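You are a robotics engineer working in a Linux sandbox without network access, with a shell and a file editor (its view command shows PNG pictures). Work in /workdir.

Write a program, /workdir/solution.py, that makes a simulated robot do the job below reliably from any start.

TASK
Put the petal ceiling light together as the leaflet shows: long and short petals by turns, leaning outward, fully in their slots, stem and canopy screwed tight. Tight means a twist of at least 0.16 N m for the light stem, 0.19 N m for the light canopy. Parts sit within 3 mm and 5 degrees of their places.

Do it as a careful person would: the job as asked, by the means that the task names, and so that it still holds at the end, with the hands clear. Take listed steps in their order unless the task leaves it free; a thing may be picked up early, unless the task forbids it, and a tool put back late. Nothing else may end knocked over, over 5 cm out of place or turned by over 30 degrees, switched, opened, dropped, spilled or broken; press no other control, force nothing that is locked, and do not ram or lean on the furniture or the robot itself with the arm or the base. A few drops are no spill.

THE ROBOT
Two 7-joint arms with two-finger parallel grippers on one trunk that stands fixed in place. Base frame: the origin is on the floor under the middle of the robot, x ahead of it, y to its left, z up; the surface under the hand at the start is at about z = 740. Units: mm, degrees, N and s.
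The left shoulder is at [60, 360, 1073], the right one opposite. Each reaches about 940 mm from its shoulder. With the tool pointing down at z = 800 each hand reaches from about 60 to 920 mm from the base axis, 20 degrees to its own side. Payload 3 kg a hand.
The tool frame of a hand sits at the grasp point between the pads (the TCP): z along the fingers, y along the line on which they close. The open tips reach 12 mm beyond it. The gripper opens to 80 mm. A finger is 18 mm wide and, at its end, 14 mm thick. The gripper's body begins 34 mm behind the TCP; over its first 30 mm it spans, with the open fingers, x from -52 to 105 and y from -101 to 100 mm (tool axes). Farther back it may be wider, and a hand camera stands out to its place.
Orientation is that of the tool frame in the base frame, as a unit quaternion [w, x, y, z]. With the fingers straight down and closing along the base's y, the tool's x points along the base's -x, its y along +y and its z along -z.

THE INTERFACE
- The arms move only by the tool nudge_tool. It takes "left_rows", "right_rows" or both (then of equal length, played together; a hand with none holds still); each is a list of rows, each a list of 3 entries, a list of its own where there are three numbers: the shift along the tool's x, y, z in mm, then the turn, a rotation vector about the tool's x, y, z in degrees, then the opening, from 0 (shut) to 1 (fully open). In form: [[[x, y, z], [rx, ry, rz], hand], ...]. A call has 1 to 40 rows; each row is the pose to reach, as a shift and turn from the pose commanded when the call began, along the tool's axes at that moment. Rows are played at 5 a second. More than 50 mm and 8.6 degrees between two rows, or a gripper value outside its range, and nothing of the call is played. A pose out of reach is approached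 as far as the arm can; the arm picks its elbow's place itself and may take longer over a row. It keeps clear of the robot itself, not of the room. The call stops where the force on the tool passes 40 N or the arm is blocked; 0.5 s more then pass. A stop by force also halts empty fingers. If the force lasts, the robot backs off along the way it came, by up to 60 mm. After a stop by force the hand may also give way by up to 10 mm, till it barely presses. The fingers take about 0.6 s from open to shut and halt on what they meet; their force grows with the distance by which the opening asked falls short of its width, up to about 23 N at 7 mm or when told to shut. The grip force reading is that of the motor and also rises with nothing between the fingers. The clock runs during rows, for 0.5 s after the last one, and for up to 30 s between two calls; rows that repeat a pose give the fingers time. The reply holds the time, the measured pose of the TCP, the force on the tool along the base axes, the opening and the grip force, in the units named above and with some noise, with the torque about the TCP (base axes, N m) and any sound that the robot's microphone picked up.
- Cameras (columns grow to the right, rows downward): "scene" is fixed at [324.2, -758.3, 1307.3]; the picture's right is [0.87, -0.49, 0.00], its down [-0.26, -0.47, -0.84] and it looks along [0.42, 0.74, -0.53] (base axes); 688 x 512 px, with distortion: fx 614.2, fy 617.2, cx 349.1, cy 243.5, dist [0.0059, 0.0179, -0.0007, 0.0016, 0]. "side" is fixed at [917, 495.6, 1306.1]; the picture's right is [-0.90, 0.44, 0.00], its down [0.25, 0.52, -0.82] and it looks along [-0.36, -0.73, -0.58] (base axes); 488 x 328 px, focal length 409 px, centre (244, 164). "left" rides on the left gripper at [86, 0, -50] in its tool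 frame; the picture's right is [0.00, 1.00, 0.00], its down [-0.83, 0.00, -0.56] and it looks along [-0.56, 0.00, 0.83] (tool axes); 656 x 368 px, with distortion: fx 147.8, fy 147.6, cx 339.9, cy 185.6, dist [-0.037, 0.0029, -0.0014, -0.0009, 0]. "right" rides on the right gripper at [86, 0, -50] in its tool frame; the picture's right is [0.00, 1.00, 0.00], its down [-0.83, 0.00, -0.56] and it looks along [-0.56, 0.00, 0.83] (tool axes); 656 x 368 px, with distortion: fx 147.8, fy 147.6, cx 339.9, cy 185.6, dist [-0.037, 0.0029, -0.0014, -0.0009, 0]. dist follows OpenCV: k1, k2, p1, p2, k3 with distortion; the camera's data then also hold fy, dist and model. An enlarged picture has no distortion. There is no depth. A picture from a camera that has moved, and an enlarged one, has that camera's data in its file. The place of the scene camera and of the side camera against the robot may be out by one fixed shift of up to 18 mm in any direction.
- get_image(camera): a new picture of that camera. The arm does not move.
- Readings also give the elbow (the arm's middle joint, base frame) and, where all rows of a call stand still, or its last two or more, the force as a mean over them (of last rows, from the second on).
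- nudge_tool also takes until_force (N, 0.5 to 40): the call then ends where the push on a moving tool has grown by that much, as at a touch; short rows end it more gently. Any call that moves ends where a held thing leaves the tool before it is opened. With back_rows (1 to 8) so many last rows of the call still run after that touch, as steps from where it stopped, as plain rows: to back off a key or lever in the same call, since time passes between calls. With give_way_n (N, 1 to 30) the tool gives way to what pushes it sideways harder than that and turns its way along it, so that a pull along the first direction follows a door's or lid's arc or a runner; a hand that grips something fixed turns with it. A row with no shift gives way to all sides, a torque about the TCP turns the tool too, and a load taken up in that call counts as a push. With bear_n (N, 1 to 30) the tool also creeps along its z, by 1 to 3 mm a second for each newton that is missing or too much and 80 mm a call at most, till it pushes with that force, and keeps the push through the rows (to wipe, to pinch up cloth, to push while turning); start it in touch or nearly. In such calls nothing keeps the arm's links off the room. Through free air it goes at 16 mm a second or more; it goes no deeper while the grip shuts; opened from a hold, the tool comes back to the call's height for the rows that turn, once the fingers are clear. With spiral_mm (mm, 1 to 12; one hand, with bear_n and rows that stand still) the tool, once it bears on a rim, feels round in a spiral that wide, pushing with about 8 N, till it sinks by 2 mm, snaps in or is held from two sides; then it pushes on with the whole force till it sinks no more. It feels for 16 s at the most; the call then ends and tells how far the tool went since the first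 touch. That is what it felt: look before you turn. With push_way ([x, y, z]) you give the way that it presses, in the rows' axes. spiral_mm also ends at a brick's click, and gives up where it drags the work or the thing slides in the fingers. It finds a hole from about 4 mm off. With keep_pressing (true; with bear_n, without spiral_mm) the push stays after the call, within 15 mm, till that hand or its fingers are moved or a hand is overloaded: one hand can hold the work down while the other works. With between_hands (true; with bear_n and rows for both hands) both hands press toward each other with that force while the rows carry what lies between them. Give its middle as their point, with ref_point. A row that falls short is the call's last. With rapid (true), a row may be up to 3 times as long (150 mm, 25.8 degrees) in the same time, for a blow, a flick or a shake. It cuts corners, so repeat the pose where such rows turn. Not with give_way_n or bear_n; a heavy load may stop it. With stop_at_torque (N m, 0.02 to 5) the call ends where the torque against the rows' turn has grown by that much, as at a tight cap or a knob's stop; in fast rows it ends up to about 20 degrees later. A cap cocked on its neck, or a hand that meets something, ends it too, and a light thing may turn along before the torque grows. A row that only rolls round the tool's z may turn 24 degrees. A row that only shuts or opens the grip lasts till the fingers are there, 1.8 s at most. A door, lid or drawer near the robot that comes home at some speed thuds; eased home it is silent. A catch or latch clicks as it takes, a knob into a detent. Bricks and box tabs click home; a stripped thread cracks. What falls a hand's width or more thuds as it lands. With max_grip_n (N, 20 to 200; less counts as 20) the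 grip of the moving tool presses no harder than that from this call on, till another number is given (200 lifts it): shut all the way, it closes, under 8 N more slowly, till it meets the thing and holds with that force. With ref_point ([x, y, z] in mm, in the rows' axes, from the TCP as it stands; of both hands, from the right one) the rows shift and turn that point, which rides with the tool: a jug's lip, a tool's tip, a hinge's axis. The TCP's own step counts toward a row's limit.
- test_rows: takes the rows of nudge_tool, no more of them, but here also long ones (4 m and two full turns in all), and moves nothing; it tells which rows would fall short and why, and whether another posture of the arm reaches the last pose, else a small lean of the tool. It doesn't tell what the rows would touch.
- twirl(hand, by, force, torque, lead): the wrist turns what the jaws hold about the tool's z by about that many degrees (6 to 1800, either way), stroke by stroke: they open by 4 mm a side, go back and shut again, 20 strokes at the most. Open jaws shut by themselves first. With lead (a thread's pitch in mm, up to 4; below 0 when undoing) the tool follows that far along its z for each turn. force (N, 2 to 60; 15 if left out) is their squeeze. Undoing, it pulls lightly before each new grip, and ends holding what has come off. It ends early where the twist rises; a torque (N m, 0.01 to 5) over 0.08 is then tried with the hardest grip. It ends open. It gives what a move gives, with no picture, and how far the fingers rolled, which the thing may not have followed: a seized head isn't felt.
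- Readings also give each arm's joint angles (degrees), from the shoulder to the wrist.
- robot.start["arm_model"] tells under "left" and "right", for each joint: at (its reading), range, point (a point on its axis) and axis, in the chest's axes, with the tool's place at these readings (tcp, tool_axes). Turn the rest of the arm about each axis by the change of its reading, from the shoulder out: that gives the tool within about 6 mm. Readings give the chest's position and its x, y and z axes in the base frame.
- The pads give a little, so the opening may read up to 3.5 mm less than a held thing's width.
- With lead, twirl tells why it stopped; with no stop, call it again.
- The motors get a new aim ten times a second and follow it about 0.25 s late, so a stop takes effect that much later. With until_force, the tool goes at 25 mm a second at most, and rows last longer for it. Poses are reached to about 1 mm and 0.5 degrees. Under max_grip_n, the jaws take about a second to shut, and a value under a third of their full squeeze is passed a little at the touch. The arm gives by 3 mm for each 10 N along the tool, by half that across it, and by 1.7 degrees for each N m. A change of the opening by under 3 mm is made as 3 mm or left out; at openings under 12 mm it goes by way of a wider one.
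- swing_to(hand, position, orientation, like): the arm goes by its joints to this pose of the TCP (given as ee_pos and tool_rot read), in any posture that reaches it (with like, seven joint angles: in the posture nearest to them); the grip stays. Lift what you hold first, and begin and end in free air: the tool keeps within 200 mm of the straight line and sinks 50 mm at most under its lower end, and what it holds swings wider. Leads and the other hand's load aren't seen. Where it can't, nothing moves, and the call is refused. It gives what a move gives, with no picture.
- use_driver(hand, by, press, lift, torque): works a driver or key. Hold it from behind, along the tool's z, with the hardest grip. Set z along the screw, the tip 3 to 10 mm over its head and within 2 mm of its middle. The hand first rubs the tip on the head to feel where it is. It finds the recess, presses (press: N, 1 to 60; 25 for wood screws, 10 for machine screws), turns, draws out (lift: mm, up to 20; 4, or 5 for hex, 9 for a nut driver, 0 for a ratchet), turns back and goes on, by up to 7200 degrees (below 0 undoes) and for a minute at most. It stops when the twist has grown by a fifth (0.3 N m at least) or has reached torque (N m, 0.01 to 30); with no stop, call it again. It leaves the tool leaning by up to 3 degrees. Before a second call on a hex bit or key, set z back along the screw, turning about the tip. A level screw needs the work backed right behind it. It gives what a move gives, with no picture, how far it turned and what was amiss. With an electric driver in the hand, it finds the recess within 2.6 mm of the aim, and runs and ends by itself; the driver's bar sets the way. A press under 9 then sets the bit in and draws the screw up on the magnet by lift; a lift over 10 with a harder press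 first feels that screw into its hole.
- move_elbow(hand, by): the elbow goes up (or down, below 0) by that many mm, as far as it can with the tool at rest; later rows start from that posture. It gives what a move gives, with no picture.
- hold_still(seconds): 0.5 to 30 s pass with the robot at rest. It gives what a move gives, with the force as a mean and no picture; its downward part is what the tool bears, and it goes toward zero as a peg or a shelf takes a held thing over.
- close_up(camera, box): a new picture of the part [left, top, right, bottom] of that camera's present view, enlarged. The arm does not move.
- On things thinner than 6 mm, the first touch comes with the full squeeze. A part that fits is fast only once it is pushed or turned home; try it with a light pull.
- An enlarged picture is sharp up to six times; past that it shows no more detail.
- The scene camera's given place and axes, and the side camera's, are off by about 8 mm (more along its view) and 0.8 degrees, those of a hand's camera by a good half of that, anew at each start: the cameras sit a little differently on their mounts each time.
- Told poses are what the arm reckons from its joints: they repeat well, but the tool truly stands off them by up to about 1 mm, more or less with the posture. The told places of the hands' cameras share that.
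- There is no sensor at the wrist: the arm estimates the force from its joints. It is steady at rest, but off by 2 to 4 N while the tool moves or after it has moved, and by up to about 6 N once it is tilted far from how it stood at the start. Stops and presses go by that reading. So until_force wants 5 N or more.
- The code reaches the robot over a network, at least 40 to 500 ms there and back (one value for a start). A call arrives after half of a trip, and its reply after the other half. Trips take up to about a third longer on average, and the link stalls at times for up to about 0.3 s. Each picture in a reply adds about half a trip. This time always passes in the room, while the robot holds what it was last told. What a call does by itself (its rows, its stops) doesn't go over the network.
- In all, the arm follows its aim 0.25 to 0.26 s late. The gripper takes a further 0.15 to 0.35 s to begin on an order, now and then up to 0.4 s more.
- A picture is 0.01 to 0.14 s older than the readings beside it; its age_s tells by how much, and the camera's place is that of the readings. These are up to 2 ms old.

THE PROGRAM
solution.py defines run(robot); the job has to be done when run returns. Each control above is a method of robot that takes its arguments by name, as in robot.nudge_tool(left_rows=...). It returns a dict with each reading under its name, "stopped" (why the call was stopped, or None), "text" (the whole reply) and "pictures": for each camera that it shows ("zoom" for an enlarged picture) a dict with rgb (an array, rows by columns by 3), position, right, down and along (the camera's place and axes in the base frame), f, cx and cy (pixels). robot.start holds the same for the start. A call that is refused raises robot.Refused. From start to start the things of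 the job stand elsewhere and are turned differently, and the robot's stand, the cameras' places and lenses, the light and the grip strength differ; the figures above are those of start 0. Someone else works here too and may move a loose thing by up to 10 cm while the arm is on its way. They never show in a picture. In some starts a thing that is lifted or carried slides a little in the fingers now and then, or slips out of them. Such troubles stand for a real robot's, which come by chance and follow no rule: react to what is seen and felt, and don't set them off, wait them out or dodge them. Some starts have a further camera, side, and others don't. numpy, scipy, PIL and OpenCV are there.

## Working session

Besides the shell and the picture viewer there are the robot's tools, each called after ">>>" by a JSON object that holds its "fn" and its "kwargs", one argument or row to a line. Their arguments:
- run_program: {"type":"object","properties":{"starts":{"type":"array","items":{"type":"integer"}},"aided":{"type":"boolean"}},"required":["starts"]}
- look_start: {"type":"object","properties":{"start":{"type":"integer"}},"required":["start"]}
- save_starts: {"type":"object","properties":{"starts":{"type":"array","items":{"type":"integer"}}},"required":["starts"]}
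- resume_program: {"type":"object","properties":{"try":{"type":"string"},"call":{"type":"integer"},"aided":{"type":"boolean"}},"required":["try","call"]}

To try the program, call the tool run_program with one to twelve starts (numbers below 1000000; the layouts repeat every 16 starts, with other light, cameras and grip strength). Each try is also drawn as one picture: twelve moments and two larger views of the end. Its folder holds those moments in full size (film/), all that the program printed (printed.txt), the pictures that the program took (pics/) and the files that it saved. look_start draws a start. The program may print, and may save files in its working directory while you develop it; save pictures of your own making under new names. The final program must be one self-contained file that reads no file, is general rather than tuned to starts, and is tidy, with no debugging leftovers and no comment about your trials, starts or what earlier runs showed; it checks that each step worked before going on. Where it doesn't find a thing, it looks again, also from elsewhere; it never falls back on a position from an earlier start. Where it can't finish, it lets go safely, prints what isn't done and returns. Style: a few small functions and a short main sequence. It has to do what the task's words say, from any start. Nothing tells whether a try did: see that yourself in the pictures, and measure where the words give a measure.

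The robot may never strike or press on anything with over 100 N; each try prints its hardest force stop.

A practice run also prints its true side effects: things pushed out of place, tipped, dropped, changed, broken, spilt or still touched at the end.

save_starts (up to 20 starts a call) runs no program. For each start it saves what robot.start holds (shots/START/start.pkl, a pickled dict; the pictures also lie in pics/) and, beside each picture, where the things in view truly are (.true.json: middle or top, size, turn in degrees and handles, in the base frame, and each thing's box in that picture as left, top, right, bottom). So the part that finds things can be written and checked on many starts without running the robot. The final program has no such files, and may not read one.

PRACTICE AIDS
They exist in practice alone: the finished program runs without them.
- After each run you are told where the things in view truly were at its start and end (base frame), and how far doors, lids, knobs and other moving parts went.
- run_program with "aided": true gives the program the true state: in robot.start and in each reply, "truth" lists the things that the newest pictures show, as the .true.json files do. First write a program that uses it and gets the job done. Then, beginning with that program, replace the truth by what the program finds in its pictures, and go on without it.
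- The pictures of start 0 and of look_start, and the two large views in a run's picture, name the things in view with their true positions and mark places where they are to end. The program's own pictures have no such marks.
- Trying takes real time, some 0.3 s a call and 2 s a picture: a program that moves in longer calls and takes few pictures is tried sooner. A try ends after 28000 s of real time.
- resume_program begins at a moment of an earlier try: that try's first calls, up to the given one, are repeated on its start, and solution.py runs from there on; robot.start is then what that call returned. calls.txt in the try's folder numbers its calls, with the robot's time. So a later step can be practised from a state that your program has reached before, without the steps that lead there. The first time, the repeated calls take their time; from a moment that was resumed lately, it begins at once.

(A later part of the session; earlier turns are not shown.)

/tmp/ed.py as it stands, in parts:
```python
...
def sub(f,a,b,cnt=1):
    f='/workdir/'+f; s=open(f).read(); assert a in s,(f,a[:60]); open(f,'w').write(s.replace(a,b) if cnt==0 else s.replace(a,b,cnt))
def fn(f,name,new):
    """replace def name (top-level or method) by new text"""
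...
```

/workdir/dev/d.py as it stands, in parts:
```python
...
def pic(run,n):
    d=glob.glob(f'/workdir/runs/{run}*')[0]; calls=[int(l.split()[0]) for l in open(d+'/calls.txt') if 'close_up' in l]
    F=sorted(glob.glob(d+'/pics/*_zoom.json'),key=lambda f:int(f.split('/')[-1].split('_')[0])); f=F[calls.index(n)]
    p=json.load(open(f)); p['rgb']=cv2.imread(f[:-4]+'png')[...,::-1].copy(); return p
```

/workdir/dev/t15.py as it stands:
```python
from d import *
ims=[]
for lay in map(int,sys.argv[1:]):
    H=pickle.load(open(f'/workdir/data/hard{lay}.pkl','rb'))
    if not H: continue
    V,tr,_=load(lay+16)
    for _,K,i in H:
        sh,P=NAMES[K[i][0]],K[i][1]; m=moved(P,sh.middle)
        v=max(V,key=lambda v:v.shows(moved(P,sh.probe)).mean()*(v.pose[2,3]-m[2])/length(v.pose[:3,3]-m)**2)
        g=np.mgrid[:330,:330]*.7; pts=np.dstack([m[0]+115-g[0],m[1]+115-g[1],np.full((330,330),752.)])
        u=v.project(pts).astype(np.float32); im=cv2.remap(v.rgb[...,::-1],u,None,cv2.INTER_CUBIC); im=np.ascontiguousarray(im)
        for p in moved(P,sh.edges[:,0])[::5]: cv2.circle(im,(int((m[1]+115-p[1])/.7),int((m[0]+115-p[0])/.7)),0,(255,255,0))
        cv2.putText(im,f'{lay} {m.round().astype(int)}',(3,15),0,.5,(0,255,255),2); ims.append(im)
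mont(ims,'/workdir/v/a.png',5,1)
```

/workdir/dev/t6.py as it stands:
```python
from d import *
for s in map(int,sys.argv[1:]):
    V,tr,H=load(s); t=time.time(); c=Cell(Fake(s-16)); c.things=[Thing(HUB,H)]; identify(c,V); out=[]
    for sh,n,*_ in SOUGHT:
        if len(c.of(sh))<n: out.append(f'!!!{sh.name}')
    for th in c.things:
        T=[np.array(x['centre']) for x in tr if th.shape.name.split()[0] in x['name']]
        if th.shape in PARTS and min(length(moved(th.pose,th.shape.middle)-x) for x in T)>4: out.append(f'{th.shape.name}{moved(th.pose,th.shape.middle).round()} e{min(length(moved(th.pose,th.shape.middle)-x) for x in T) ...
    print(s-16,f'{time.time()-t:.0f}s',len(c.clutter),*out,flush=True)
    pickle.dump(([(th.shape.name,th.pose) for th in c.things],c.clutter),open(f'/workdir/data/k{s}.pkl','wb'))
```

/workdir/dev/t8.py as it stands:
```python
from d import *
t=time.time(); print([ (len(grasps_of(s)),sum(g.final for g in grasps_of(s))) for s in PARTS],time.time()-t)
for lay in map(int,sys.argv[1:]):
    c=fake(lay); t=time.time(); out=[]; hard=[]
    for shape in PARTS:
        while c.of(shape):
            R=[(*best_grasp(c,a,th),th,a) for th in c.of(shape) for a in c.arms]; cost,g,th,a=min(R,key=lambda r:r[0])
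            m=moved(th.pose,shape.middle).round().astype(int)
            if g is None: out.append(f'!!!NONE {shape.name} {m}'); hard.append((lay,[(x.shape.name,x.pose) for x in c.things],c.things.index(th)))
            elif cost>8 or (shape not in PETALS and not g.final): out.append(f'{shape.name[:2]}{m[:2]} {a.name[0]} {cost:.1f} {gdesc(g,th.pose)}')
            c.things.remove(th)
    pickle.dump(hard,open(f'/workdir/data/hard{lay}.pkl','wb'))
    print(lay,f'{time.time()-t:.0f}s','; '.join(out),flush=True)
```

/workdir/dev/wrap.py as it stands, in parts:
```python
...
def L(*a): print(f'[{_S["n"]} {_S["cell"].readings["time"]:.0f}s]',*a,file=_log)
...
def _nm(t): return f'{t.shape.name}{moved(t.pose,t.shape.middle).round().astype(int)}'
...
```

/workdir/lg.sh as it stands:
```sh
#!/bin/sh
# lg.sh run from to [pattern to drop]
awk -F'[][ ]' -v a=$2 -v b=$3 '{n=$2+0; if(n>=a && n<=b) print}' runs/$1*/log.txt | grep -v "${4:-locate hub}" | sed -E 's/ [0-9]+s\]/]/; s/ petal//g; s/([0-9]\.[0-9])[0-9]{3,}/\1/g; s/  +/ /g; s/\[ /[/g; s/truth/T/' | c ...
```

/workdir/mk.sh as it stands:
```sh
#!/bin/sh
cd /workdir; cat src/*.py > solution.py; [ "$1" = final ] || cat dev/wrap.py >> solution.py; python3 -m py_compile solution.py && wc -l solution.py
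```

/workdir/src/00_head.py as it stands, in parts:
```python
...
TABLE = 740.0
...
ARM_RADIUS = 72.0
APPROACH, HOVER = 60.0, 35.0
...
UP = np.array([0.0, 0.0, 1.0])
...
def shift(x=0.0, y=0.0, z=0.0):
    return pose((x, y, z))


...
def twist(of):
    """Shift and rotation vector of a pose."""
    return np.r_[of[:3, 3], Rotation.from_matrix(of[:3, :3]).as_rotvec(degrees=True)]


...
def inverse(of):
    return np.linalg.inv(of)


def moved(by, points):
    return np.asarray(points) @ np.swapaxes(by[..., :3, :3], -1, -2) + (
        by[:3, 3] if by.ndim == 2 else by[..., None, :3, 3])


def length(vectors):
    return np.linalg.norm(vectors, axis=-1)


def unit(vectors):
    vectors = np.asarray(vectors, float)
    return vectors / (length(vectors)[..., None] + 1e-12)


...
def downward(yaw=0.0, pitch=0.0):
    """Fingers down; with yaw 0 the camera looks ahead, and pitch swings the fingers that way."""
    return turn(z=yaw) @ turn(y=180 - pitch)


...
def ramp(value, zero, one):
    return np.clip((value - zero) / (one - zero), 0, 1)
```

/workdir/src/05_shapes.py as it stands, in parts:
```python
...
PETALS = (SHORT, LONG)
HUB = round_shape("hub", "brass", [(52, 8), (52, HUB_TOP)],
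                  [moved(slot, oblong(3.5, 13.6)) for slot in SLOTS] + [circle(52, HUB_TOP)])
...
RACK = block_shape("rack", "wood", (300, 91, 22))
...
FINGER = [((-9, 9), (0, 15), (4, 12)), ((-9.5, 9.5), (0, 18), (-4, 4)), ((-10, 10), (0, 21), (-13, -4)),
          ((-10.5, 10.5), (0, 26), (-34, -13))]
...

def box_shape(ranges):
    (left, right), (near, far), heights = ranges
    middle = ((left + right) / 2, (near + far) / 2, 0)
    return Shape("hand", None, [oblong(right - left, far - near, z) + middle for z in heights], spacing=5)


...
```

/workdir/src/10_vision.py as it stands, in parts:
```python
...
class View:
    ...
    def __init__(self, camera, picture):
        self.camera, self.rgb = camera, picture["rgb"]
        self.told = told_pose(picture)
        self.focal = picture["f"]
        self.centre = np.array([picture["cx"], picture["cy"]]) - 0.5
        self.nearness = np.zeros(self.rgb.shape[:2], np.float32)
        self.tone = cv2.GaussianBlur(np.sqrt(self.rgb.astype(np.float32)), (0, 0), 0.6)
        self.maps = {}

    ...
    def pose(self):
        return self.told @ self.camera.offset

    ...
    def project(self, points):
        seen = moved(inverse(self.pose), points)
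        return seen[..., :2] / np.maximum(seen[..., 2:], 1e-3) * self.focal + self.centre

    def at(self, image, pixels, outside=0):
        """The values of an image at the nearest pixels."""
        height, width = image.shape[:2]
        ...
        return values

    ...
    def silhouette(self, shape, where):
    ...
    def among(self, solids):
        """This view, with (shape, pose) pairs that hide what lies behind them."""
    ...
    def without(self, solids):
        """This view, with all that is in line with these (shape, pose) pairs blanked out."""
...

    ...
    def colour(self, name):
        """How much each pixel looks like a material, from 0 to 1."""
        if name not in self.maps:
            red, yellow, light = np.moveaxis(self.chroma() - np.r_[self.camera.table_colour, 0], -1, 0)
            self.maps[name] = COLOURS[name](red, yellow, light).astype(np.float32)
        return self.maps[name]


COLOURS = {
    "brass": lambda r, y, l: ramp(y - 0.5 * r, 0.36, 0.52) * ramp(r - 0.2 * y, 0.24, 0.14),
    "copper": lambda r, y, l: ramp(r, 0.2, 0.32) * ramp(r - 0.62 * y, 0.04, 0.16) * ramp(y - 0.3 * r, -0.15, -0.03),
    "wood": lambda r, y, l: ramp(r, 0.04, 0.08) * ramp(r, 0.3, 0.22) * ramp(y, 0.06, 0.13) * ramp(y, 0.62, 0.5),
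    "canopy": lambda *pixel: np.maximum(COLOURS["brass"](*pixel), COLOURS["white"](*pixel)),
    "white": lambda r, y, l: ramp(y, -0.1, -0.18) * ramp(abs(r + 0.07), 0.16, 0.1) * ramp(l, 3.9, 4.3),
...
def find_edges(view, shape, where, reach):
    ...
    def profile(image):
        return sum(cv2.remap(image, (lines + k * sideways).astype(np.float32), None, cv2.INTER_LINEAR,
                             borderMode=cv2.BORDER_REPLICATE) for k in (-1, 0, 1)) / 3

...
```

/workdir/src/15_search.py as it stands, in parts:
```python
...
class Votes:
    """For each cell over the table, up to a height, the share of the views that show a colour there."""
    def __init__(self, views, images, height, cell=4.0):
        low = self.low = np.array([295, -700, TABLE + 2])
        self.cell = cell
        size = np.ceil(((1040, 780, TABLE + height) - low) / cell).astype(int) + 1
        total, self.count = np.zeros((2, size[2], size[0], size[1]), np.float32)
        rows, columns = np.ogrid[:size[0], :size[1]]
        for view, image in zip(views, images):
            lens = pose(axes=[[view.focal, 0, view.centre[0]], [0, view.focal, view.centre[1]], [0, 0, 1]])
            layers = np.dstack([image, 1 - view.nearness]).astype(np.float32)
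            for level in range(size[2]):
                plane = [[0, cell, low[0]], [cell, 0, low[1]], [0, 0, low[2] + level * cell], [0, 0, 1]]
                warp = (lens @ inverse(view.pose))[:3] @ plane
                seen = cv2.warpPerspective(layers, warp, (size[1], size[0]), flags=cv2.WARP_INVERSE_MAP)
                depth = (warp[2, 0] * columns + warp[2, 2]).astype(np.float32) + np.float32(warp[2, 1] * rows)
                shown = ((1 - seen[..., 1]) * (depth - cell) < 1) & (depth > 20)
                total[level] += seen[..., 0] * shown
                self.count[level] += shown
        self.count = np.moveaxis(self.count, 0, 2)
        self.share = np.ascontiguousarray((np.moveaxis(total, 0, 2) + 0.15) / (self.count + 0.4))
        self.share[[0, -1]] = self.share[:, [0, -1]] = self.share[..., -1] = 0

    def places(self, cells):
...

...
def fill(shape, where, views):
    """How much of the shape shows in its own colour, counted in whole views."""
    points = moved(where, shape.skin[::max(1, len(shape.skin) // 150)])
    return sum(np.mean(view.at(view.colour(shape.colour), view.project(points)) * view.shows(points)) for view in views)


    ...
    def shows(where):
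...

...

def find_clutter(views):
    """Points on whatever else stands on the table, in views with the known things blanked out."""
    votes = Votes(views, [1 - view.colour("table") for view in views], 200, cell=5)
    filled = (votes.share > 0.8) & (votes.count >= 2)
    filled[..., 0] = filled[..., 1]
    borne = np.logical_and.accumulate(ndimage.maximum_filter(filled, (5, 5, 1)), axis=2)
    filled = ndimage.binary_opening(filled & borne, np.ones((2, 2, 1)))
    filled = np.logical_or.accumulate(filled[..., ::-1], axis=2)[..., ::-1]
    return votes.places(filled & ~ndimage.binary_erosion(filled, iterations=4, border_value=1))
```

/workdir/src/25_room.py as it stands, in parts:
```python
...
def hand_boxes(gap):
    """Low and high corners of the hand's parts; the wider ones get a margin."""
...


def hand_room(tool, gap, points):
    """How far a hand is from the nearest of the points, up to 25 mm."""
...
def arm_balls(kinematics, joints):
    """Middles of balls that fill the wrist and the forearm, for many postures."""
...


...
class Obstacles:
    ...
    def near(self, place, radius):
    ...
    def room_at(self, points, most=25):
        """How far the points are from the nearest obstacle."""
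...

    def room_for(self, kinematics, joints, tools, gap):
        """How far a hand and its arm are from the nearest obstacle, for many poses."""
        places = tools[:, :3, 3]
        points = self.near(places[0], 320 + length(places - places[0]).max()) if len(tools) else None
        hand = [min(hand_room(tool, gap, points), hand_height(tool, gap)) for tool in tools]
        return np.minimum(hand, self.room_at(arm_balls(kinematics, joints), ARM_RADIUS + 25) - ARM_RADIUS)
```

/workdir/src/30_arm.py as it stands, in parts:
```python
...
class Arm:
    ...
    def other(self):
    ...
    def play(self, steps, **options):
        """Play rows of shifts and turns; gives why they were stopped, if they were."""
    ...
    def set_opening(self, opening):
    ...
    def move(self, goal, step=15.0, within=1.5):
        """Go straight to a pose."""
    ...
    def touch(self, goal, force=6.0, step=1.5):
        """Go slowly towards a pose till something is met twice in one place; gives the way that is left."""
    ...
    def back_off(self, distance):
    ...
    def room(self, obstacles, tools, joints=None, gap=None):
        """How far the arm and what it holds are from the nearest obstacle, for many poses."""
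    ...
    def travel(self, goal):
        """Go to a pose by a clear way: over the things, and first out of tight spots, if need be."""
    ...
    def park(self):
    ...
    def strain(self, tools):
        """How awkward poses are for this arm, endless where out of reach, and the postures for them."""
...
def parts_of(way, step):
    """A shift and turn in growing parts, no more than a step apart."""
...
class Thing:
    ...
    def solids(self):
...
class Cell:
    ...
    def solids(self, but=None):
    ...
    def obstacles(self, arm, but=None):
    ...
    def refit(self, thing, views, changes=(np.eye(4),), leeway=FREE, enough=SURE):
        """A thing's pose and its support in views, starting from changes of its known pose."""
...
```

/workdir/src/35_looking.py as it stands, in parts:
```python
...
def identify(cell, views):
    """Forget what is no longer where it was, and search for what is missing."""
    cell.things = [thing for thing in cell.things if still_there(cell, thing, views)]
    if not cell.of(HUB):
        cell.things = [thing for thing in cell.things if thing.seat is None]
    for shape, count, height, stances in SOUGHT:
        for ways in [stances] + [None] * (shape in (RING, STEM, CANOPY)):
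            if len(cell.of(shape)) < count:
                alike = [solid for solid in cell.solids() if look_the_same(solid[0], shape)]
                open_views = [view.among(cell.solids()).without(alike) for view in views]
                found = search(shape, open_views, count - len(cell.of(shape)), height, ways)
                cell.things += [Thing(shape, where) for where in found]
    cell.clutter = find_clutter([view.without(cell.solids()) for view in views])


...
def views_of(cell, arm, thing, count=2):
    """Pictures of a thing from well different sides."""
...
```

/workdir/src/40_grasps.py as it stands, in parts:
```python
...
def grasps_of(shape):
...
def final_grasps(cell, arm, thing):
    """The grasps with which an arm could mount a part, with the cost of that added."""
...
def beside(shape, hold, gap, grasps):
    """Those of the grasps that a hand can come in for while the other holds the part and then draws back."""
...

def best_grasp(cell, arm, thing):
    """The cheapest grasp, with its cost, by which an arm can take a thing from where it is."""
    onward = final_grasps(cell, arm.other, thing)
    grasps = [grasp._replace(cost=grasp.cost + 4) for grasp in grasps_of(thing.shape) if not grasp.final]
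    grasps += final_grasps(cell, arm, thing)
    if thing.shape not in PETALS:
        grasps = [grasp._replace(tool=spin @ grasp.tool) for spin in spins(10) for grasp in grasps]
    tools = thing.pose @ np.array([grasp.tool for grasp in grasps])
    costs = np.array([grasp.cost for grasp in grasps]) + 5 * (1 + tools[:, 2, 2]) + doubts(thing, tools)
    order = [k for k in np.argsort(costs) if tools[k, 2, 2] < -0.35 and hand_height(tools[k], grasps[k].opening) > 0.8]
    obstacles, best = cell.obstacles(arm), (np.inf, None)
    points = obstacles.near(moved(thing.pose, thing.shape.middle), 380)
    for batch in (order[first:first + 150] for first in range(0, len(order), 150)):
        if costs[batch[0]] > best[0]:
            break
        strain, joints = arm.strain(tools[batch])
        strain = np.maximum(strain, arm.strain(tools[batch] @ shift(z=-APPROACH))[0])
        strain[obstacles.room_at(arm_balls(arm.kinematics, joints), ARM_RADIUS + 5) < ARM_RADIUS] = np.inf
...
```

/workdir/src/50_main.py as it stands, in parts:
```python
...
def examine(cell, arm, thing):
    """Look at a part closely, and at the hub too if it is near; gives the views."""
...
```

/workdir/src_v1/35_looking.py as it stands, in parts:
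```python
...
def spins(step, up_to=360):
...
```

View /workdir/v/a.png

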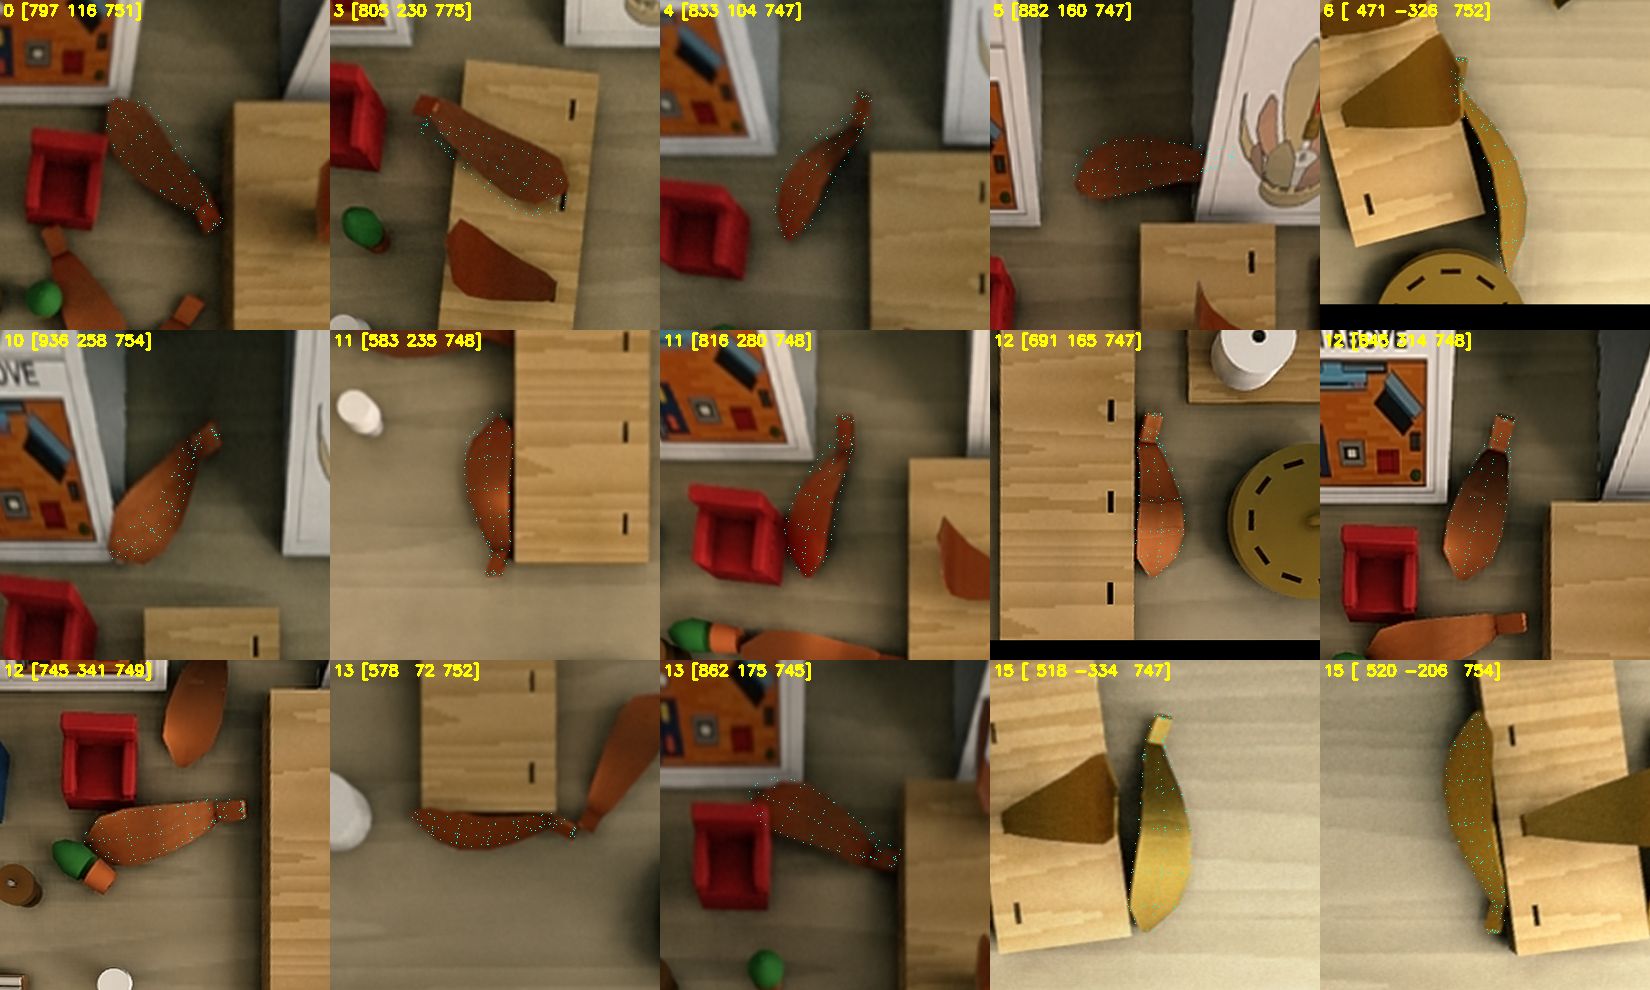

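```bash
cd /workdir; grep -n -A12 "chose drag" runs/018_start34/log.txt | cut -c1-200 | head -50; ls runs/018_start34/st
```

```text
283:[705 1333s]  chose drag_clear long petal[ 600 -461  745] right
284-[711 1364s]   locate long petal[ 601 -461  748] [ 1.6  0.9 -2.1 -4.   1.5 -4.3] s0.90 truth[-1.6  0.2  0.3]
285-[712 1366s]  plan_drag right long petal[ 601 -461  748] 37 [ -0. -70.   0.] [[   0.    -0.    -1. ]
286- [ 598.3 -469.   774.2]]
287-[718 1387s]   touch left [  0.1   0.3 -24.1] [-1.8, 1.2, -1.6]
288-[719 1391s]   stop nudge_tool ['right_rows'] stopped in row 18 (right hand): the force on the tool passed its limit at 40 N (the readings are from after th
289-[725 1401s] TROUBLE Lost the long petal is not where it was @ install drag_clear examine locate
290-[763 1456s] stock cpu16 hub:1 rack:2 board:1 leaflet:2 ring:1 stem:1 canopy:1 short petal:5 long petal:5 clutter 58873
291-[763 1456s]     stem[ 837 -192  816] canopy[ 843 -258  765] long petal[ 414 -418  748] long petal[ 600 -460  748]
292-[763 1456s] INSTALL long petal
293-[763 1456s]  plan_drag right long petal[ 414 -418  748] 9 [-25.   0.   0.] [[   0.     0.    -1. ]
294- [ 447.6 -421.9  772.6]]
295-[763 1456s]  plan_drag right long petal[ 600 -460  748] 38 [ -0. -70.   0.] [[  -0.    -0.    -1. ]
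--
300:[763 1456s]  chose drag_clear long petal[ 600 -460  748] right
301-[769 1500s]   locate long petal[ 600 -461  748] [ 0.2 -0.5 -0.4  0.7 -0.4  0. ] s0.89 truth[-0.9  0.   0.1]
302-[770 1502s]  plan_drag right long petal[ 600 -461  748] 37 [ -0. -70.   0.] [[  -0.     0.    -1. ]
303- [ 597.5 -468.9  774.4]]
304-[775 1515s]   touch left [ -0.1  -0.2 -24.2] [0.3, -1.3, -2.1]
305-[776 1519s]   stop nudge_tool ['right_rows'] stopped in row 17 (right hand): the force on the tool passed its limit at 40 N (the readings are from after th
306-[782 1529s] TROUBLE Lost the long petal is not where it was @ install drag_clear examine locate
307-[820 1585s] stock cpu18 hub:1 rack:2 board:1 leaflet:2 ring:1 stem:1 canopy:1 short petal:5 long petal:5 clutter 59358
308-[820 1585s]     stem[ 837 -192  818] canopy[ 842 -258  765] long petal[ 414 -418  748] long petal[ 644 -444  755]
309-[820 1585s] INSTALL long petal
310-[820 1585s]  chose mount long petal[ 414 -418  748] left
311-[825 1616s]   locate long petal[ 413 -418  748] [-0.4  0.3 -0.4  0.9  0.5  1.7] s0.76 truth[-0.   0.  -0.3]
312-[825 1616s]  grasp w13/25@-18 tilt28 c7.7 9.0
137.pkl
176.pkl
228.pkl
269.pkl
335.pkl
381.pkl
449.pkl
491.pkl
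523.pkl
569.pkl
635.pkl
705.pkl
76.pkl
763.pkl
820.pkl
start.pkl
```

```bash
cd /workdir; ls runs/014_start2/st runs/018_start32/st; cat > dev/extra.py <<'E'
def install(cell,shape):
    arm=cell.arms[0]; arm.other.park()
    loose=[t for t in cell.things if t.shape in PETALS and t.pose[2,2]<0.5]
    L('loose',*[_nm(t) for t in loose])
    def free(t): return cell.obstacles(arm,but=t).tree.query(moved(t.pose,t.shape.probe))[0].min()
    for thing in sorted(loose,key=lambda t:-free(t))[:2]:
      arm=cell.arms[int(thing.pose[1,3]>0)]; arm.other.park()
      for pitch,k,way,f in ((0,4,(0,1),6),(0,4,(1,0),4),(30,4,(0,-1),6),(0,1,(-1,0),6)):
        examine(cell,arm,thing); arm.set_opening(0)
        sp=moved(thing.pose,thing.shape.spine*(1,0,0)+thing.shape.spine[:,1:2]*UP); ax=unit((sp[-1]-sp[0])*(1,1,0)); w=25*(way[0]*ax+way[1]*np.cross(UP,ax))
        L('free',free(thing),'spine z',sp[:,2]-740,'way',w)
        obs=cell.obstacles(arm,but=thing)
        tools=np.array([shift(*sp[k]+2*UP)@downward(y,pitch)@shift(9*np.sign(pitch),0,-12) for y in range(0,360,15)])
        tool=tools[np.argmin(arm.strain(tools)[0]+10*(arm.room(obs,tools,gap=0)<8))]
        arm.travel(tool@shift(z=-APPROACH)); arm.move(shift(z=6)@tool,within=.5)
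        arm.touch(shift(z=-8)@tool,force=6,step=1)
        for i in range(3):
            s=arm.tool; r=arm.play(parts_of(np.r_[w/3@s[:3,:3],0,0,0],1),bear_n=f,push_way=(-s[2,:3]).tolist())
            L('  drag',arm.tool[:3,3]-tool[:3,3],cell.readings[arm.name+'_contact_force'],r)
        arm.back_off(APPROACH); arm.set_opening(30)
        P=thing.pose; V=views_of(cell,arm,thing); where,s=cell.refit(thing,V,[inverse(P)@shift(*w*a)@P for a in (0,.5,1,.25,.75)]); thing.pose=where
        L('MOVED',pitch,k,way,f,moved(where,thing.shape.middle)-moved(P,thing.shape.middle),twist(where@inverse(P))[3:],s)
    raise KeyError('end')
E
./mk.sh; echo /workdir/runs/014_start2/st/76.pkl > dev/resume.txt
```

```text
runs/014_start2/st:
113.pkl
175.pkl
209.pkl
245.pkl
309.pkl
478.pkl
522.pkl
712.pkl
76.pkl
start.pkl

runs/018_start32/st:
111.pkl
156.pkl
212.pkl
279.pkl
330.pkl
396.pkl
463.pkl
510.pkl
561.pkl
612.pkl
76.pkl
start.pkl
1804 solution.py
```

>>> {"fn": "resume_program", "kwargs": {
  "try": "014_start2",
  "call": 76,
  "aided": true
}}

```text
start 2: the program ran to its end; ended at 1798 s after 888 calls; force stops 0; side effects: none; picture: runs/019_start2/film.png
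truly, at the start (base frame, mm): ceiling light hub middle [590.0, -123.0, 772.0], turned 21.0 degrees; long brass petal middle [460.0, -277.0, 756.0], turned 115.0 degrees; long brass petal middle [599.0, -461.0, 748.0], turned -135.0 degrees; long brass petal middle [706.0, -303.0, 746.0], turned -172.0 degrees; long brass petal middle [775.0, -396.0, 813.0], turned -85.0 degrees; long brass petal middle [837.0, -390.0, 813.0], turned -85.0 degrees; short copper petal middle [779.0, 24.0, 797.0], turned 85.0 degrees; short copper petal middle [690.0, -103.0, 746.0], turned -67.0 degrees; short copper petal middle [656.0, 35.0, 797.0], turned 85.0 degrees; short copper petal middle [594.0, 40.0, 797.0], turned 85.0 degrees; short copper petal middle [478.0, 72.0, 746.0], turned -106.0 degrees; opal light ring middle [833.0, -111.0, 763.0], turned 92.0 degrees; light stem middle [836.0, -191.0, 817.0], turned 92.0 degrees; light canopy middle [840.0, -258.0, 766.0], turned -156.0 degrees; miniature lamp middle [685.0, 175.0, 757.0], turned -94.0 degrees; copper petal block middle [656.0, 37.0, 751.0], turned 85.0 degrees
truly, at the end (base frame, mm): ceiling light hub middle [590.0, -123.0, 772.0], turned 21.0 degrees; long brass petal middle [416.0, -265.0, 756.0], turned 94.0 degrees; long brass petal middle [599.0, -461.0, 748.0], turned -135.0 degrees; long brass petal middle [699.0, -320.0, 746.0], turned -173.0 degrees; long brass petal middle [775.0, -396.0, 813.0], turned -85.0 degrees; long brass petal middle [837.0, -390.0, 813.0], turned -85.0 degrees; short copper petal middle [779.0, 24.0, 797.0], turned 85.0 degrees; short copper petal middle [764.0, -140.0, 746.0], turned -66.0 degrees; short copper petal middle [656.0, 35.0, 797.0], turned 85.0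 degrees; short copper petal middle [594.0, 40.0, 797.0], turned 85.0 degrees; short copper petal middle [478.0, 72.0, 746.0], turned -106.0 degrees; opal light ring middle [833.0, -111.0, 763.0], turned 92.0 degrees; light stem middle [836.0, -191.0, 817.0], turned 92.0 degrees; light canopy middle [840.0, -258.0, 766.0], turned -156.0 degrees; brass petal block middle [713.0, -393.0, 751.0], turned -85.0 degrees; light parts board middle [836.0, -191.0, 749.0], turned -88.0 degrees
 'too many'

calls 964 t1798 cpu157 mem450 [0, 0, 0, 0, 0] ['129:the right arm falls short', '261:the right arm has no clear way', '438:the right arm has no clear way', '615:the right arm has no clear way', '791:the right arm has no clear way', '964:the right arm has no clear way']
```

```bash
cd /workdir; ./lg.sh 019 0 262 "XXX" 170 | grep -v "^\[[0-9]*\]  *\(stem\|ring\)"| head -70
```

```text
[77] loose short[690 -102 746] short[478 73 747] long[705 -302 746] long[459 -276 757] long[643 -456 719]
[82] locate long[459 -276 756] [0.2 0.3 -0.4 -0.2 0.1 -0.3] s1.00 T[0.8 -0.7 -0.3]
[83] free 64.8 spine z [14.8 23.4 20.6 9.5 1.4 1.3 8.3 17.5] way [-22.7 -10.5 0. ]
[89] touch left [-0.1 0.3 -9.9] [-0.1, 0.9, 1.4]
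[90] drag [-6.5 -3.7 1.3] [3.4, 4.3, 6.4] None
[91] drag [-13.7 -7.2 1.3] [3.8, 1.9, 6.2] None
[92] drag [-20.9 -10.7 1.4] [3.5, 1.9, 7.5] None
[99] MOVED 0 4 (0, 1) 6 [-21.1 -10.2 -0. ] [0.2 -0.3 -0.4] 0.9
[103] locate long[438 -286 756] [0.4 0.2 -0. 0.1 -0. 0.1] s0.97 T[0.2 -0.6 0.1]
[104] free 84.9 spine z [14.3 23. 20.1 9.1 1. 1. 8.1 17.3] way [-10.2 22.8 0. ]
[110] touch left [0. 0.4 -10. ] [1.2, 0.8, 1.9]
[111] drag [-3.4 7.3 1.5] [1.9, -2.4, 5.1] None
[112] drag [-7. 14.4 1.4] [2.0, -3.1, 4.6] None
[113] drag [-10. 22.7 1.2] [0.7, -2.0, 4.8] None
[120] MOVED 0 4 (1, 0) 4 [-8.4 20.7 0.1] [-0.1 -0.1 -0.8] 0.9
[124] locate long[429 -266 756] [0.1 0.3 -0.1 0.2 -0.1 0.1] s0.96 T[0.9 -1.1 0.1]
[125] free 98.0 spine z [14.4 23. 20.1 9.1 1.1 1. 8.1 17.3] way [23. 9.9 0. ]
[129] TROUBLE Trouble the right arm falls short @ _run_module_as_main _run_code install move
[132] loose short[690 -102 746] short[478 73 747] long[705 -302 746] long[429 -266 756] long[643 -456 719]
[136] locate long[426 -276 756] [-3.9 7. -7.4 -0. -0. -0.1] s0.98 T[1. -0.6 0. ]
[137] free 98.9 spine z [14.4 23.1 20.2 9.2 1.1 1.1 8.1 17.4] way [-23. -9.9 0. ]
[143] touch left [-0.2 -0.3 -9.9] [-0.3, 0.5, 2.6]
[144] drag [-6.6 -2.6 1.4] [5.6, 0.6, 3.7] None
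[145] drag [-14.9 -6.6 1.4] [2.5, 0.6, 5.6] None
[146] drag [-21.6 -9.2 1.2] [3.7, 3.5, 6.2] None
[153] MOVED 0 4 (0, 1) 6 [-20.2 -9.8 0.1] [-0. -0.1 -1.7] 0.9
[157] locate long[406 -286 756] [0.2 0.1 0.1 0.1 -0.1 0. ] s0.97 T[0.4 -1. 0.1]
[158] free 120.3 spine z [14.4 23.1 20.2 9.2 1.1 1.1 8.1 17.3] way [-9.1 23.3 0. ]
[163] touch left [0.2 -0.2 -9.7] [0.2, -0.4, 2.5]
[164] drag [-3.3 7.2 1.8] [1.2, -1.9, 2.1] None
[165] drag [-5.6 15.1 1.5] [0.6, -2.8, 5.0] None
[166] drag [-9. 23.2 1.9] [0.8, -2.1, -1.0] None
[173] MOVED 0 4 (1, 0) 4 [-7.4 21.8 0.3] [0. -0.1 1.3] 0.9
[177] locate long[398 -264 756] [0.2 0.1 0.1 0. 0. 0.1] s0.94 T[0.9 -0.9 -0.1]
[178] free 129.1 spine z [14.6 23.3 20.4 9.4 1.3 1.2 8.2 17.4] way [23.1 9.6 0. ]
[184] touch left [-7.4 0.3 -16.6] [1.3, -1.2, 0.7]
[185] drag [8.5 3. 9.7] [-2.6, -3.3, 6.4] None
[186] drag [16.3 6.2 9.5] [-3.2, -2.9, 7.8] None
[187] drag [24.7 9.3 9.8] [-1.9, -2.9, 4.3] None
[193] MOVED 30 4 (0, -1) 6 [20.2 9.3 0. ] [0. -0. -0.3] 0.9
[197] locate long[418 -255 756] [0.6 0.5 0.2 0.2 -0.1 0.1] s0.96 T[1.4 -1.4 0.3]
[198] free 113.2 spine z [14.2 22.8 19.9 8.9 0.9 0.9 7.9 17.1] way [9.5 -23.1 0. ]
[202] touch left [-0.3 -0.3 0.3] [0.6, 0.4, 2.1]
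[203] drag [3.5 -7.8 -10.8] [-1.6, 3.6, 6.6] None
[204] drag [7.1 -15.4 -10.9] [0.0, 4.1, 5.6] None
[205] drag [10.1 -23. -10.7] [-0.7, 4.4, 5.2] None
[213] MOVED 0 1 (-1, 0) 6 [8.5 -18.7 0.8] [-0. -0.1 0.3] 0.9
[217] locate short[690 -102 746] [0.5 0.4 -0.3 0.2 -0.6 0.1] s0.99 T[-0. -1.2 -0.2]
[218] free 34.3 spine z [11.3 1.5 3.8 10.8 15.6 14.5 8.5 1.3] way [22.9 10. -0. ]
[225] touch left [-0.4 0.2 -8.1] [-0.3, 0.6, 0.8]
[226] drag [8.2 3.2 -0.2] [-1.9, -0.9, 4.6] None
[227] drag [16.2 6.7 -0.4] [-2.5, 0.4, 7.9] None
[228] drag [23.4 9.4 -0.6] [-3.7, -0.6, 5.1] None
[235] MOVED 0 4 (0, 1) 6 [10.6 4.7 0.2] [0.1 0.3 0.7] 0.9
[239] locate short[701 -97 746] [-0.2 -0. -0.1 -0. 0. 0. ] s0.99 T[0.4 -1. -0.2]
[240] free 31.9 spine z [11.5 1.7 4. 10.9 15.6 14.4 8.5 1.2] way [10.2 -22.8 -0. ]
[246] touch left [0.1 -0.4 -7.8] [1.4, 1.3, 1.3]
[247] drag [4. -6.9 -0.4] [0.1, 4.0, 4.2] None
[248] drag [7.3 -14.7 -0.2] [1.1, 2.3, 3.6] None
[249] drag [11.2 -23.1 -0.2] [-2.2, 1.7, 1.7] None
[256] MOVED 0 4 (1, 0) 4 [5.1 -10.3 -0.4] [-0. 0.3 -0.1] 0.9
[260] locate short[706 -108 746] [0.7 0.2 0.1 0.3 0.2 0.2] s0.99 T[0.4 -0.2 -0.4]
[261] free 42.2 spine z [11.6 1.8 4.1 11.1 15.8 14.7 8.7 1.5] way [-22.8 -10.2 0. ]
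[261] TROUBLE Lost the right arm has no clear way @ _run_module_as_main _run_code install travel
 File "solution.py", line 1802, in run
 try: _run(robot)
 ~~~~^^^^^^^
 File "solution.py", line 1711, in run
 install(cell, missing(cell)[0])
 ~~~~~~~^^^^^^^^^^^^^^^^^^^^^^^^
```

```bash
cd /workdir && rm dev/extra.py
cd dev && cat > p.py <<'E'
from ed import *
# memory
sub('src/10_vision.py','''        self.tone = cv2.GaussianBlur(np.sqrt(self.rgb.astype(np.float32)), (0, 0), 0.6)
''','''        self.tone = np.uint16(cv2.GaussianBlur(np.sqrt(self.rgb.astype(np.float32)), (0, 0), 0.6) * 256)
''')
sub('src/10_vision.py','''        """How much each pixel looks like a material, from 0 to 1."""''','''        """How much each pixel looks like a material, from 0 to 255."""''')
sub('src/10_vision.py','COLOURS[name](red, yellow, light).astype(np.float32)','np.uint8(255 * COLOURS[name](red, yellow, light))')
sub('src/10_vision.py','''borderMode=cv2.BORDER_REPLICATE) for k in (-1, 0, 1)) / 3''','''borderMode=cv2.BORDER_REPLICATE) / 765 for k in (-1, 0, 1))''')
sub('src/15_search.py','np.dstack([image, 1 - view.nearness])','np.dstack([image / 255, 1 - view.nearness])')
sub('src/15_search.py','''    return sum(np.mean(view.at(view.colour(shape.colour), view.project(points)) * view.shows(points)) for view in views)
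''','''    return sum(np.mean(view.at(view.colour(shape.colour), view.project(points)) / 255 * view.shows(points))
               for view in views)
''')
fn('src/15_search.py','find_clutter','''
def as_expected(view, solids):
    """A view with the known things blanked out, but for the parts that show as they should.

    Also gives how much each pixel shows such a part or the bare table.
    """
    parts = [(shape, where) for shape, where in solids if shape in PETALS + (RACK, HUB)]
    shown = np.max([view.colour("table") * 0] + [view.silhouette(*part) * view.colour(part[0].colour) for part in parts], 0)
    out = view.without(solids)
    out.nearness = np.where(shown > 128, view.among(solids).nearness, out.nearness)
    return out, np.maximum(shown, view.colour("table"))


def find_clutter(views, solids):
    """Points on whatever stands on the table besides the known things."""
    views, expected = zip(*(as_expected(view, solids) for view in views))
    votes = Votes(views, [255 - image for image in expected], 200, cell=5)
    filled = (votes.share > 0.8) & (votes.count >= 2)
    filled[..., 0] = filled[..., 1]
    borne = np.logical_and.accumulate(ndimage.maximum_filter(filled, (5, 5, 1)), axis=2)
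    filled = ndimage.binary_opening(filled & borne, np.ones((2, 2, 1)))
    filled = np.logical_or.accumulate(filled[..., ::-1], axis=2)[..., ::-1]
    return votes.places(filled & ~ndimage.binary_erosion(filled, iterations=4, border_value=1))


def carved(clutter, view, solids):
    """The points of clutter that a view does not see through."""
    view, expected = as_expected(view, solids)
    return clutter[~view.shows(clutter) | (view.at(cv2.blur(expected, (7, 7)), view.project(clutter)) < 235)]
''')
sub('src/35_looking.py','find_clutter([view.without(cell.solids()) for view in views])','find_clutter(views, cell.solids())')
fn('src/25_room.py','hand_height','''
def hand_height(tools, gap):
    """How far the lowest point of a hand is above the table, for one pose or many."""
    up = tools[..., 2, :3].copy()
    up[..., 1] = -abs(up[..., 1])
    lowest = np.minimum(*(corners * up[..., None, :] for corners in hand_boxes(0))).sum(-1)
    lowest[..., :len(FINGER)] += (up[..., 1] * gap / 2)[..., None]
    return tools[..., 2, 3] + lowest.min(-1) - TABLE
''')
sub('src/25_room.py','''    def room_for(self, kinematics''','''    def roughly_free(self, tools, gaps):
        """Which of many poses leave the inside of the hand empty: a quick first check."""
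        left = (hand_height(tools, gaps) > 0.8).nonzero()[0]
        for (x, y, z, radius), side in itertools.product(FINGER_BALLS + PALM_BALLS, (1, -1)):
            across = side * (y + (z > -34) * gaps[left] / 2)
            middles = (tools[left] @ (x, 0, z, 1) + tools[left, :, 1] * across[:, None])[:, :3]
            left = left[np.isinf(self.tree.query(middles, distance_upper_bound=radius)[0])]
        return left

    def room_for(self, kinematics''')
sub('src/25_room.py','''        hand = [min(hand_room(tool, gap, points), hand_height(tool, gap)) for tool in tools]
''','''        hand = np.minimum([hand_room(tool, gap, points) for tool in tools], hand_height(tools, gap))
''')
sub('src/05_shapes.py','''

def box_shape''','''# Balls inside those parts: x, y, z and radius.
FINGER_BALLS = [(0, 7.5, 4.5, 8.5), (0, 9, -3, 9.5), (0, 11, -13, 10.5), (0, 15, -24, 11.5)]
PALM_BALLS = [(0, 82, -54, 24), (0, 50, -54, 24), (0, 17, -54, 24), (93, 0, -56, 18), (65, 0, -56, 18), (37, 0, -56, 18),
              (-39, 0, -53, 18), (0, 74, -88, 33), (0, 74, -131, 33), (93, 0, -77, 18), (0, 0, -146, 52)]


def box_shape''')
fn('src/40_grasps.py','best_grasp','''
class Grasper:
    """Chooses how an arm can take a thing."""

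    def __init__(self, cell, arm, thing):
        self.arm, self.thing, self.obstacles = arm, thing, cell.obstacles(arm, but=thing)
        self.onward = final_grasps(cell, arm.other, thing)
        self.grasps = [grasp for grasp in grasps_of(thing.shape) if not grasp.final] + final_grasps(cell, arm, thing)
        if thing.shape not in PETALS:
            self.grasps = [grasp._replace(tool=spin @ grasp.tool) for spin in spins(10) for grasp in self.grasps]
        self.tools, _, self.openings, costs, final = map(np.array, zip(*self.grasps))
        self.costs = costs + 4 * ~final

    def best(self, where, limit=np.inf):
        """The cheapest grasp on the thing at a pose, with its cost; None if there is none under the limit."""
        arm, obstacles, tools, best = self.arm, self.obstacles, where @ self.tools, (limit, None)
        costs = self.costs + 5 * (1 + tools[:, 2, 2])
        costs += sum(3.0 * (length(tools[:, :3, 3] - tool[:3, 3]) < 15) for tool in self.thing.tried)
        order = ((tools[:, 2, 2] < -0.35) & (costs < limit)).nonzero()[0]
        for back in (0, APPROACH / 2):
            order = order[obstacles.roughly_free(tools[order] @ shift(z=-back), self.openings[order])]
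        order = order[np.argsort(costs[order])]
        points = np.vstack([obstacles.near(where[:3, 3], 380), moved(where, self.thing.shape.skin)])
        for batch in (order[first:first + 200] for first in range(0, len(order), 200)):
            if costs[batch[0]] > best[0]:
                break
            strain, joints = arm.strain(tools[batch])
            strain = np.maximum(strain, arm.strain(tools[batch] @ shift(z=-APPROACH))[0])
            strain[obstacles.room_at(arm_balls(arm.kinematics, joints), ARM_RADIUS + 5) < ARM_RADIUS] = np.inf
            for k, cost in zip(batch, costs[batch] + strain):
                cost += self.added_cost(self.grasps[k], tools[k], points, best[0] - cost)
                best = min(best, (cost, self.grasps[k]), key=lambda option: option[0])
        return best

    def added_cost(self, grasp, tool, points, limit):
        """What it costs that a grasp is a tight fit, or leaves no room for the other hand."""
        room = 25
        for back, spare in ((0, 0), (APPROACH / 4, 0), (APPROACH / 2, 0), (APPROACH, 3)):
            if room > 1 and 2 * ramp(room, 5, 1) < limit:
                room = min(room, hand_room(tool @ shift(z=-back), grasp.opening, points) - spare)
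        if room <= 1 or 2 * ramp(room, 5, 1) >= limit:
            return np.inf
        passed_on = self.thing.shape in PETALS and not grasp.final
        return 2 * ramp(room, 5, 1) + 3 * (passed_on and not any(beside(self.thing.shape, grasp.tool, grasp.width, self.onward)))


def best_grasp(cell, arm, thing):
    return Grasper(cell, arm, thing).best(thing.pose)
''')
fn('src/40_grasps.py','doubts','')
E
python3 p.py; tail -5 ../src/40_grasps.py | cat -A | tail -4 | cut -c1-80
(python3 t6.py 16 17 18 19 20 21 22 23 > ../v/t6a.txt 2>&1 &  python3 t6.py 24 25 26 27 28 29 30 31 > ../v/t6b.txt 2>&1; wait); cat ../v/t6a.txt ../v/t6b.txt
```

```text
def best_grasp(cell, arm, thing):$
    return Grasper(cell, arm, thing).best(thing.pose)$
$
$
0 55s 35326
1 54s 28298
2 62s 29643
3 53s 63855
4 59s 37946
5 64s 33606
6 58s 34534
7 50s 64667 stem[789.  20. 821.] e4
8 58s 58780
9 54s 68807
10 60s 50257 long petal[ 839. -281.  813.] e5
11 58s 62369
12 63s 60084
13 54s 28095
14 54s 77386
15 52s 61575
```

```bash
cd /workdir; grep -h -B4 -A3 "left the tool" runs/018_start3[24]/log.txt | cut -c1-210 | head -30; grep -h -B8 "no clear way" runs/018_start35/log.txt | cut -c1-190 | head -12
```

```text
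[160 400s]  grasp w13/25@-15 tilt0 c4.5 4.8
[163 407s]   locate short petal[502  -9 746] [ 0.  -0.   0.  -0.   0.1 -0.1] s0.98 truth[ 0.6 -0.7 -0.4]
[167 414s]   touch left [-0.3  0.8  0.1] [1.3, -1.5, -0.7]
[168 416s]   closed left 12.3 [1.7, -1.6, -1.3]
[170 422s]   stop nudge_tool ['left_rows'] stopped in row 6 (left hand): the held thing left the tool; the commanded pose is now the measured one
[170 422s] TROUBLE Lost the left arm was stopped: stopped in row 6 (left hand): the held thing left the tool; the commanded pose is now the measured one @ install mount bring pick move follow
[212 502s] stock cpu11 hub:1 rack:2 board:1 leaflet:2 ring:1 stem:1 canopy:1 short petal:5 long petal:5 clutter 60377
[212 502s]     stem[ 790 -180  817] canopy[ 791 -260  765] short petal[503  -8 745] short petal[654 120 746] short petal[798 116 751] short petal[701 171 746] long petal[ 721 -271  746] long petal[ 551 -275  74
[212 502s] INSTALL short petal
--
[80 177s]  grasp Fw48/62@23 tilt20 c0.8 2.0
[84 191s]   locate ring[ 834 -112  763] [-0.4  0.2  0.3  0.   0.2 -1.6] s0.81 truth[-1.   0.8  0.4]
[88 197s]   touch left [-0.3 -0.4 -0.2] [-1.3, 1.0, 1.3]
[89 199s]   closed right 45.8 [-1.2, 1.0, 1.4]
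[91 205s]   stop nudge_tool ['right_rows'] stopped in row 5 (right hand): the held thing left the tool; the commanded pose is now the measured one
[91 205s] TROUBLE Lost the right arm was stopped: stopped in row 5 (right hand): the held thing left the tool; the commanded pose is now the measured one @ install mount bring pick move follow
[91 205s]  set_down ring[ 834 -112  824]
[96 222s]   touch left [ 0.2 -0.4 -0.1] [-1.0, -2.2, 0.1]
[137 287s] stock cpu15 hub:1 rack:2 board:1 leaflet:2 ring:1 stem:1 canopy:1 short petal:5 long petal:5 clutter 63719
[266 630s]  grasp w3/20@-13 tilt4 c5.7 7.0
[269 637s]   locate short petal[591 283 751] [-0.   0.   0.1 -0.1  0.2 -0. ] s0.93 truth[-0.5 -0.   0. ]
[273 645s]   touch left [-0.6  0.2 -0.6] [-2.7, 0.0, 0.4]
[274 646s]   closed left 2.8 [-2.2, 0.9, 1.6]
[280 656s]   held left 0 False [-0. -0. -0. -0. -0. -0.] s0.17 gap2.8 truth[-1.9 -0.6  4.9]
[280 656s]  meet Fw2/22@79 tilt52 c0.0 [531.3 213.3 872.1] giver [-0.  -0.8 -0.6] taker [-0.3  0.7 -0.6]
[283 664s]   held left 0 False [-0.  0.  0.  0. -0. -0.] s0.12 gap2.8 truth[-1.3  4.9  1.6]
[289 679s]   held left 2 True [  0.4   4.1  -2.8 -24.6  -0.7 -29. ] s0.90 gap2.8 truth[0.9 0.3 0.3]
[289 679s] TROUBLE Lost the right arm has no clear way @ install mount bring hand_over travel
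```

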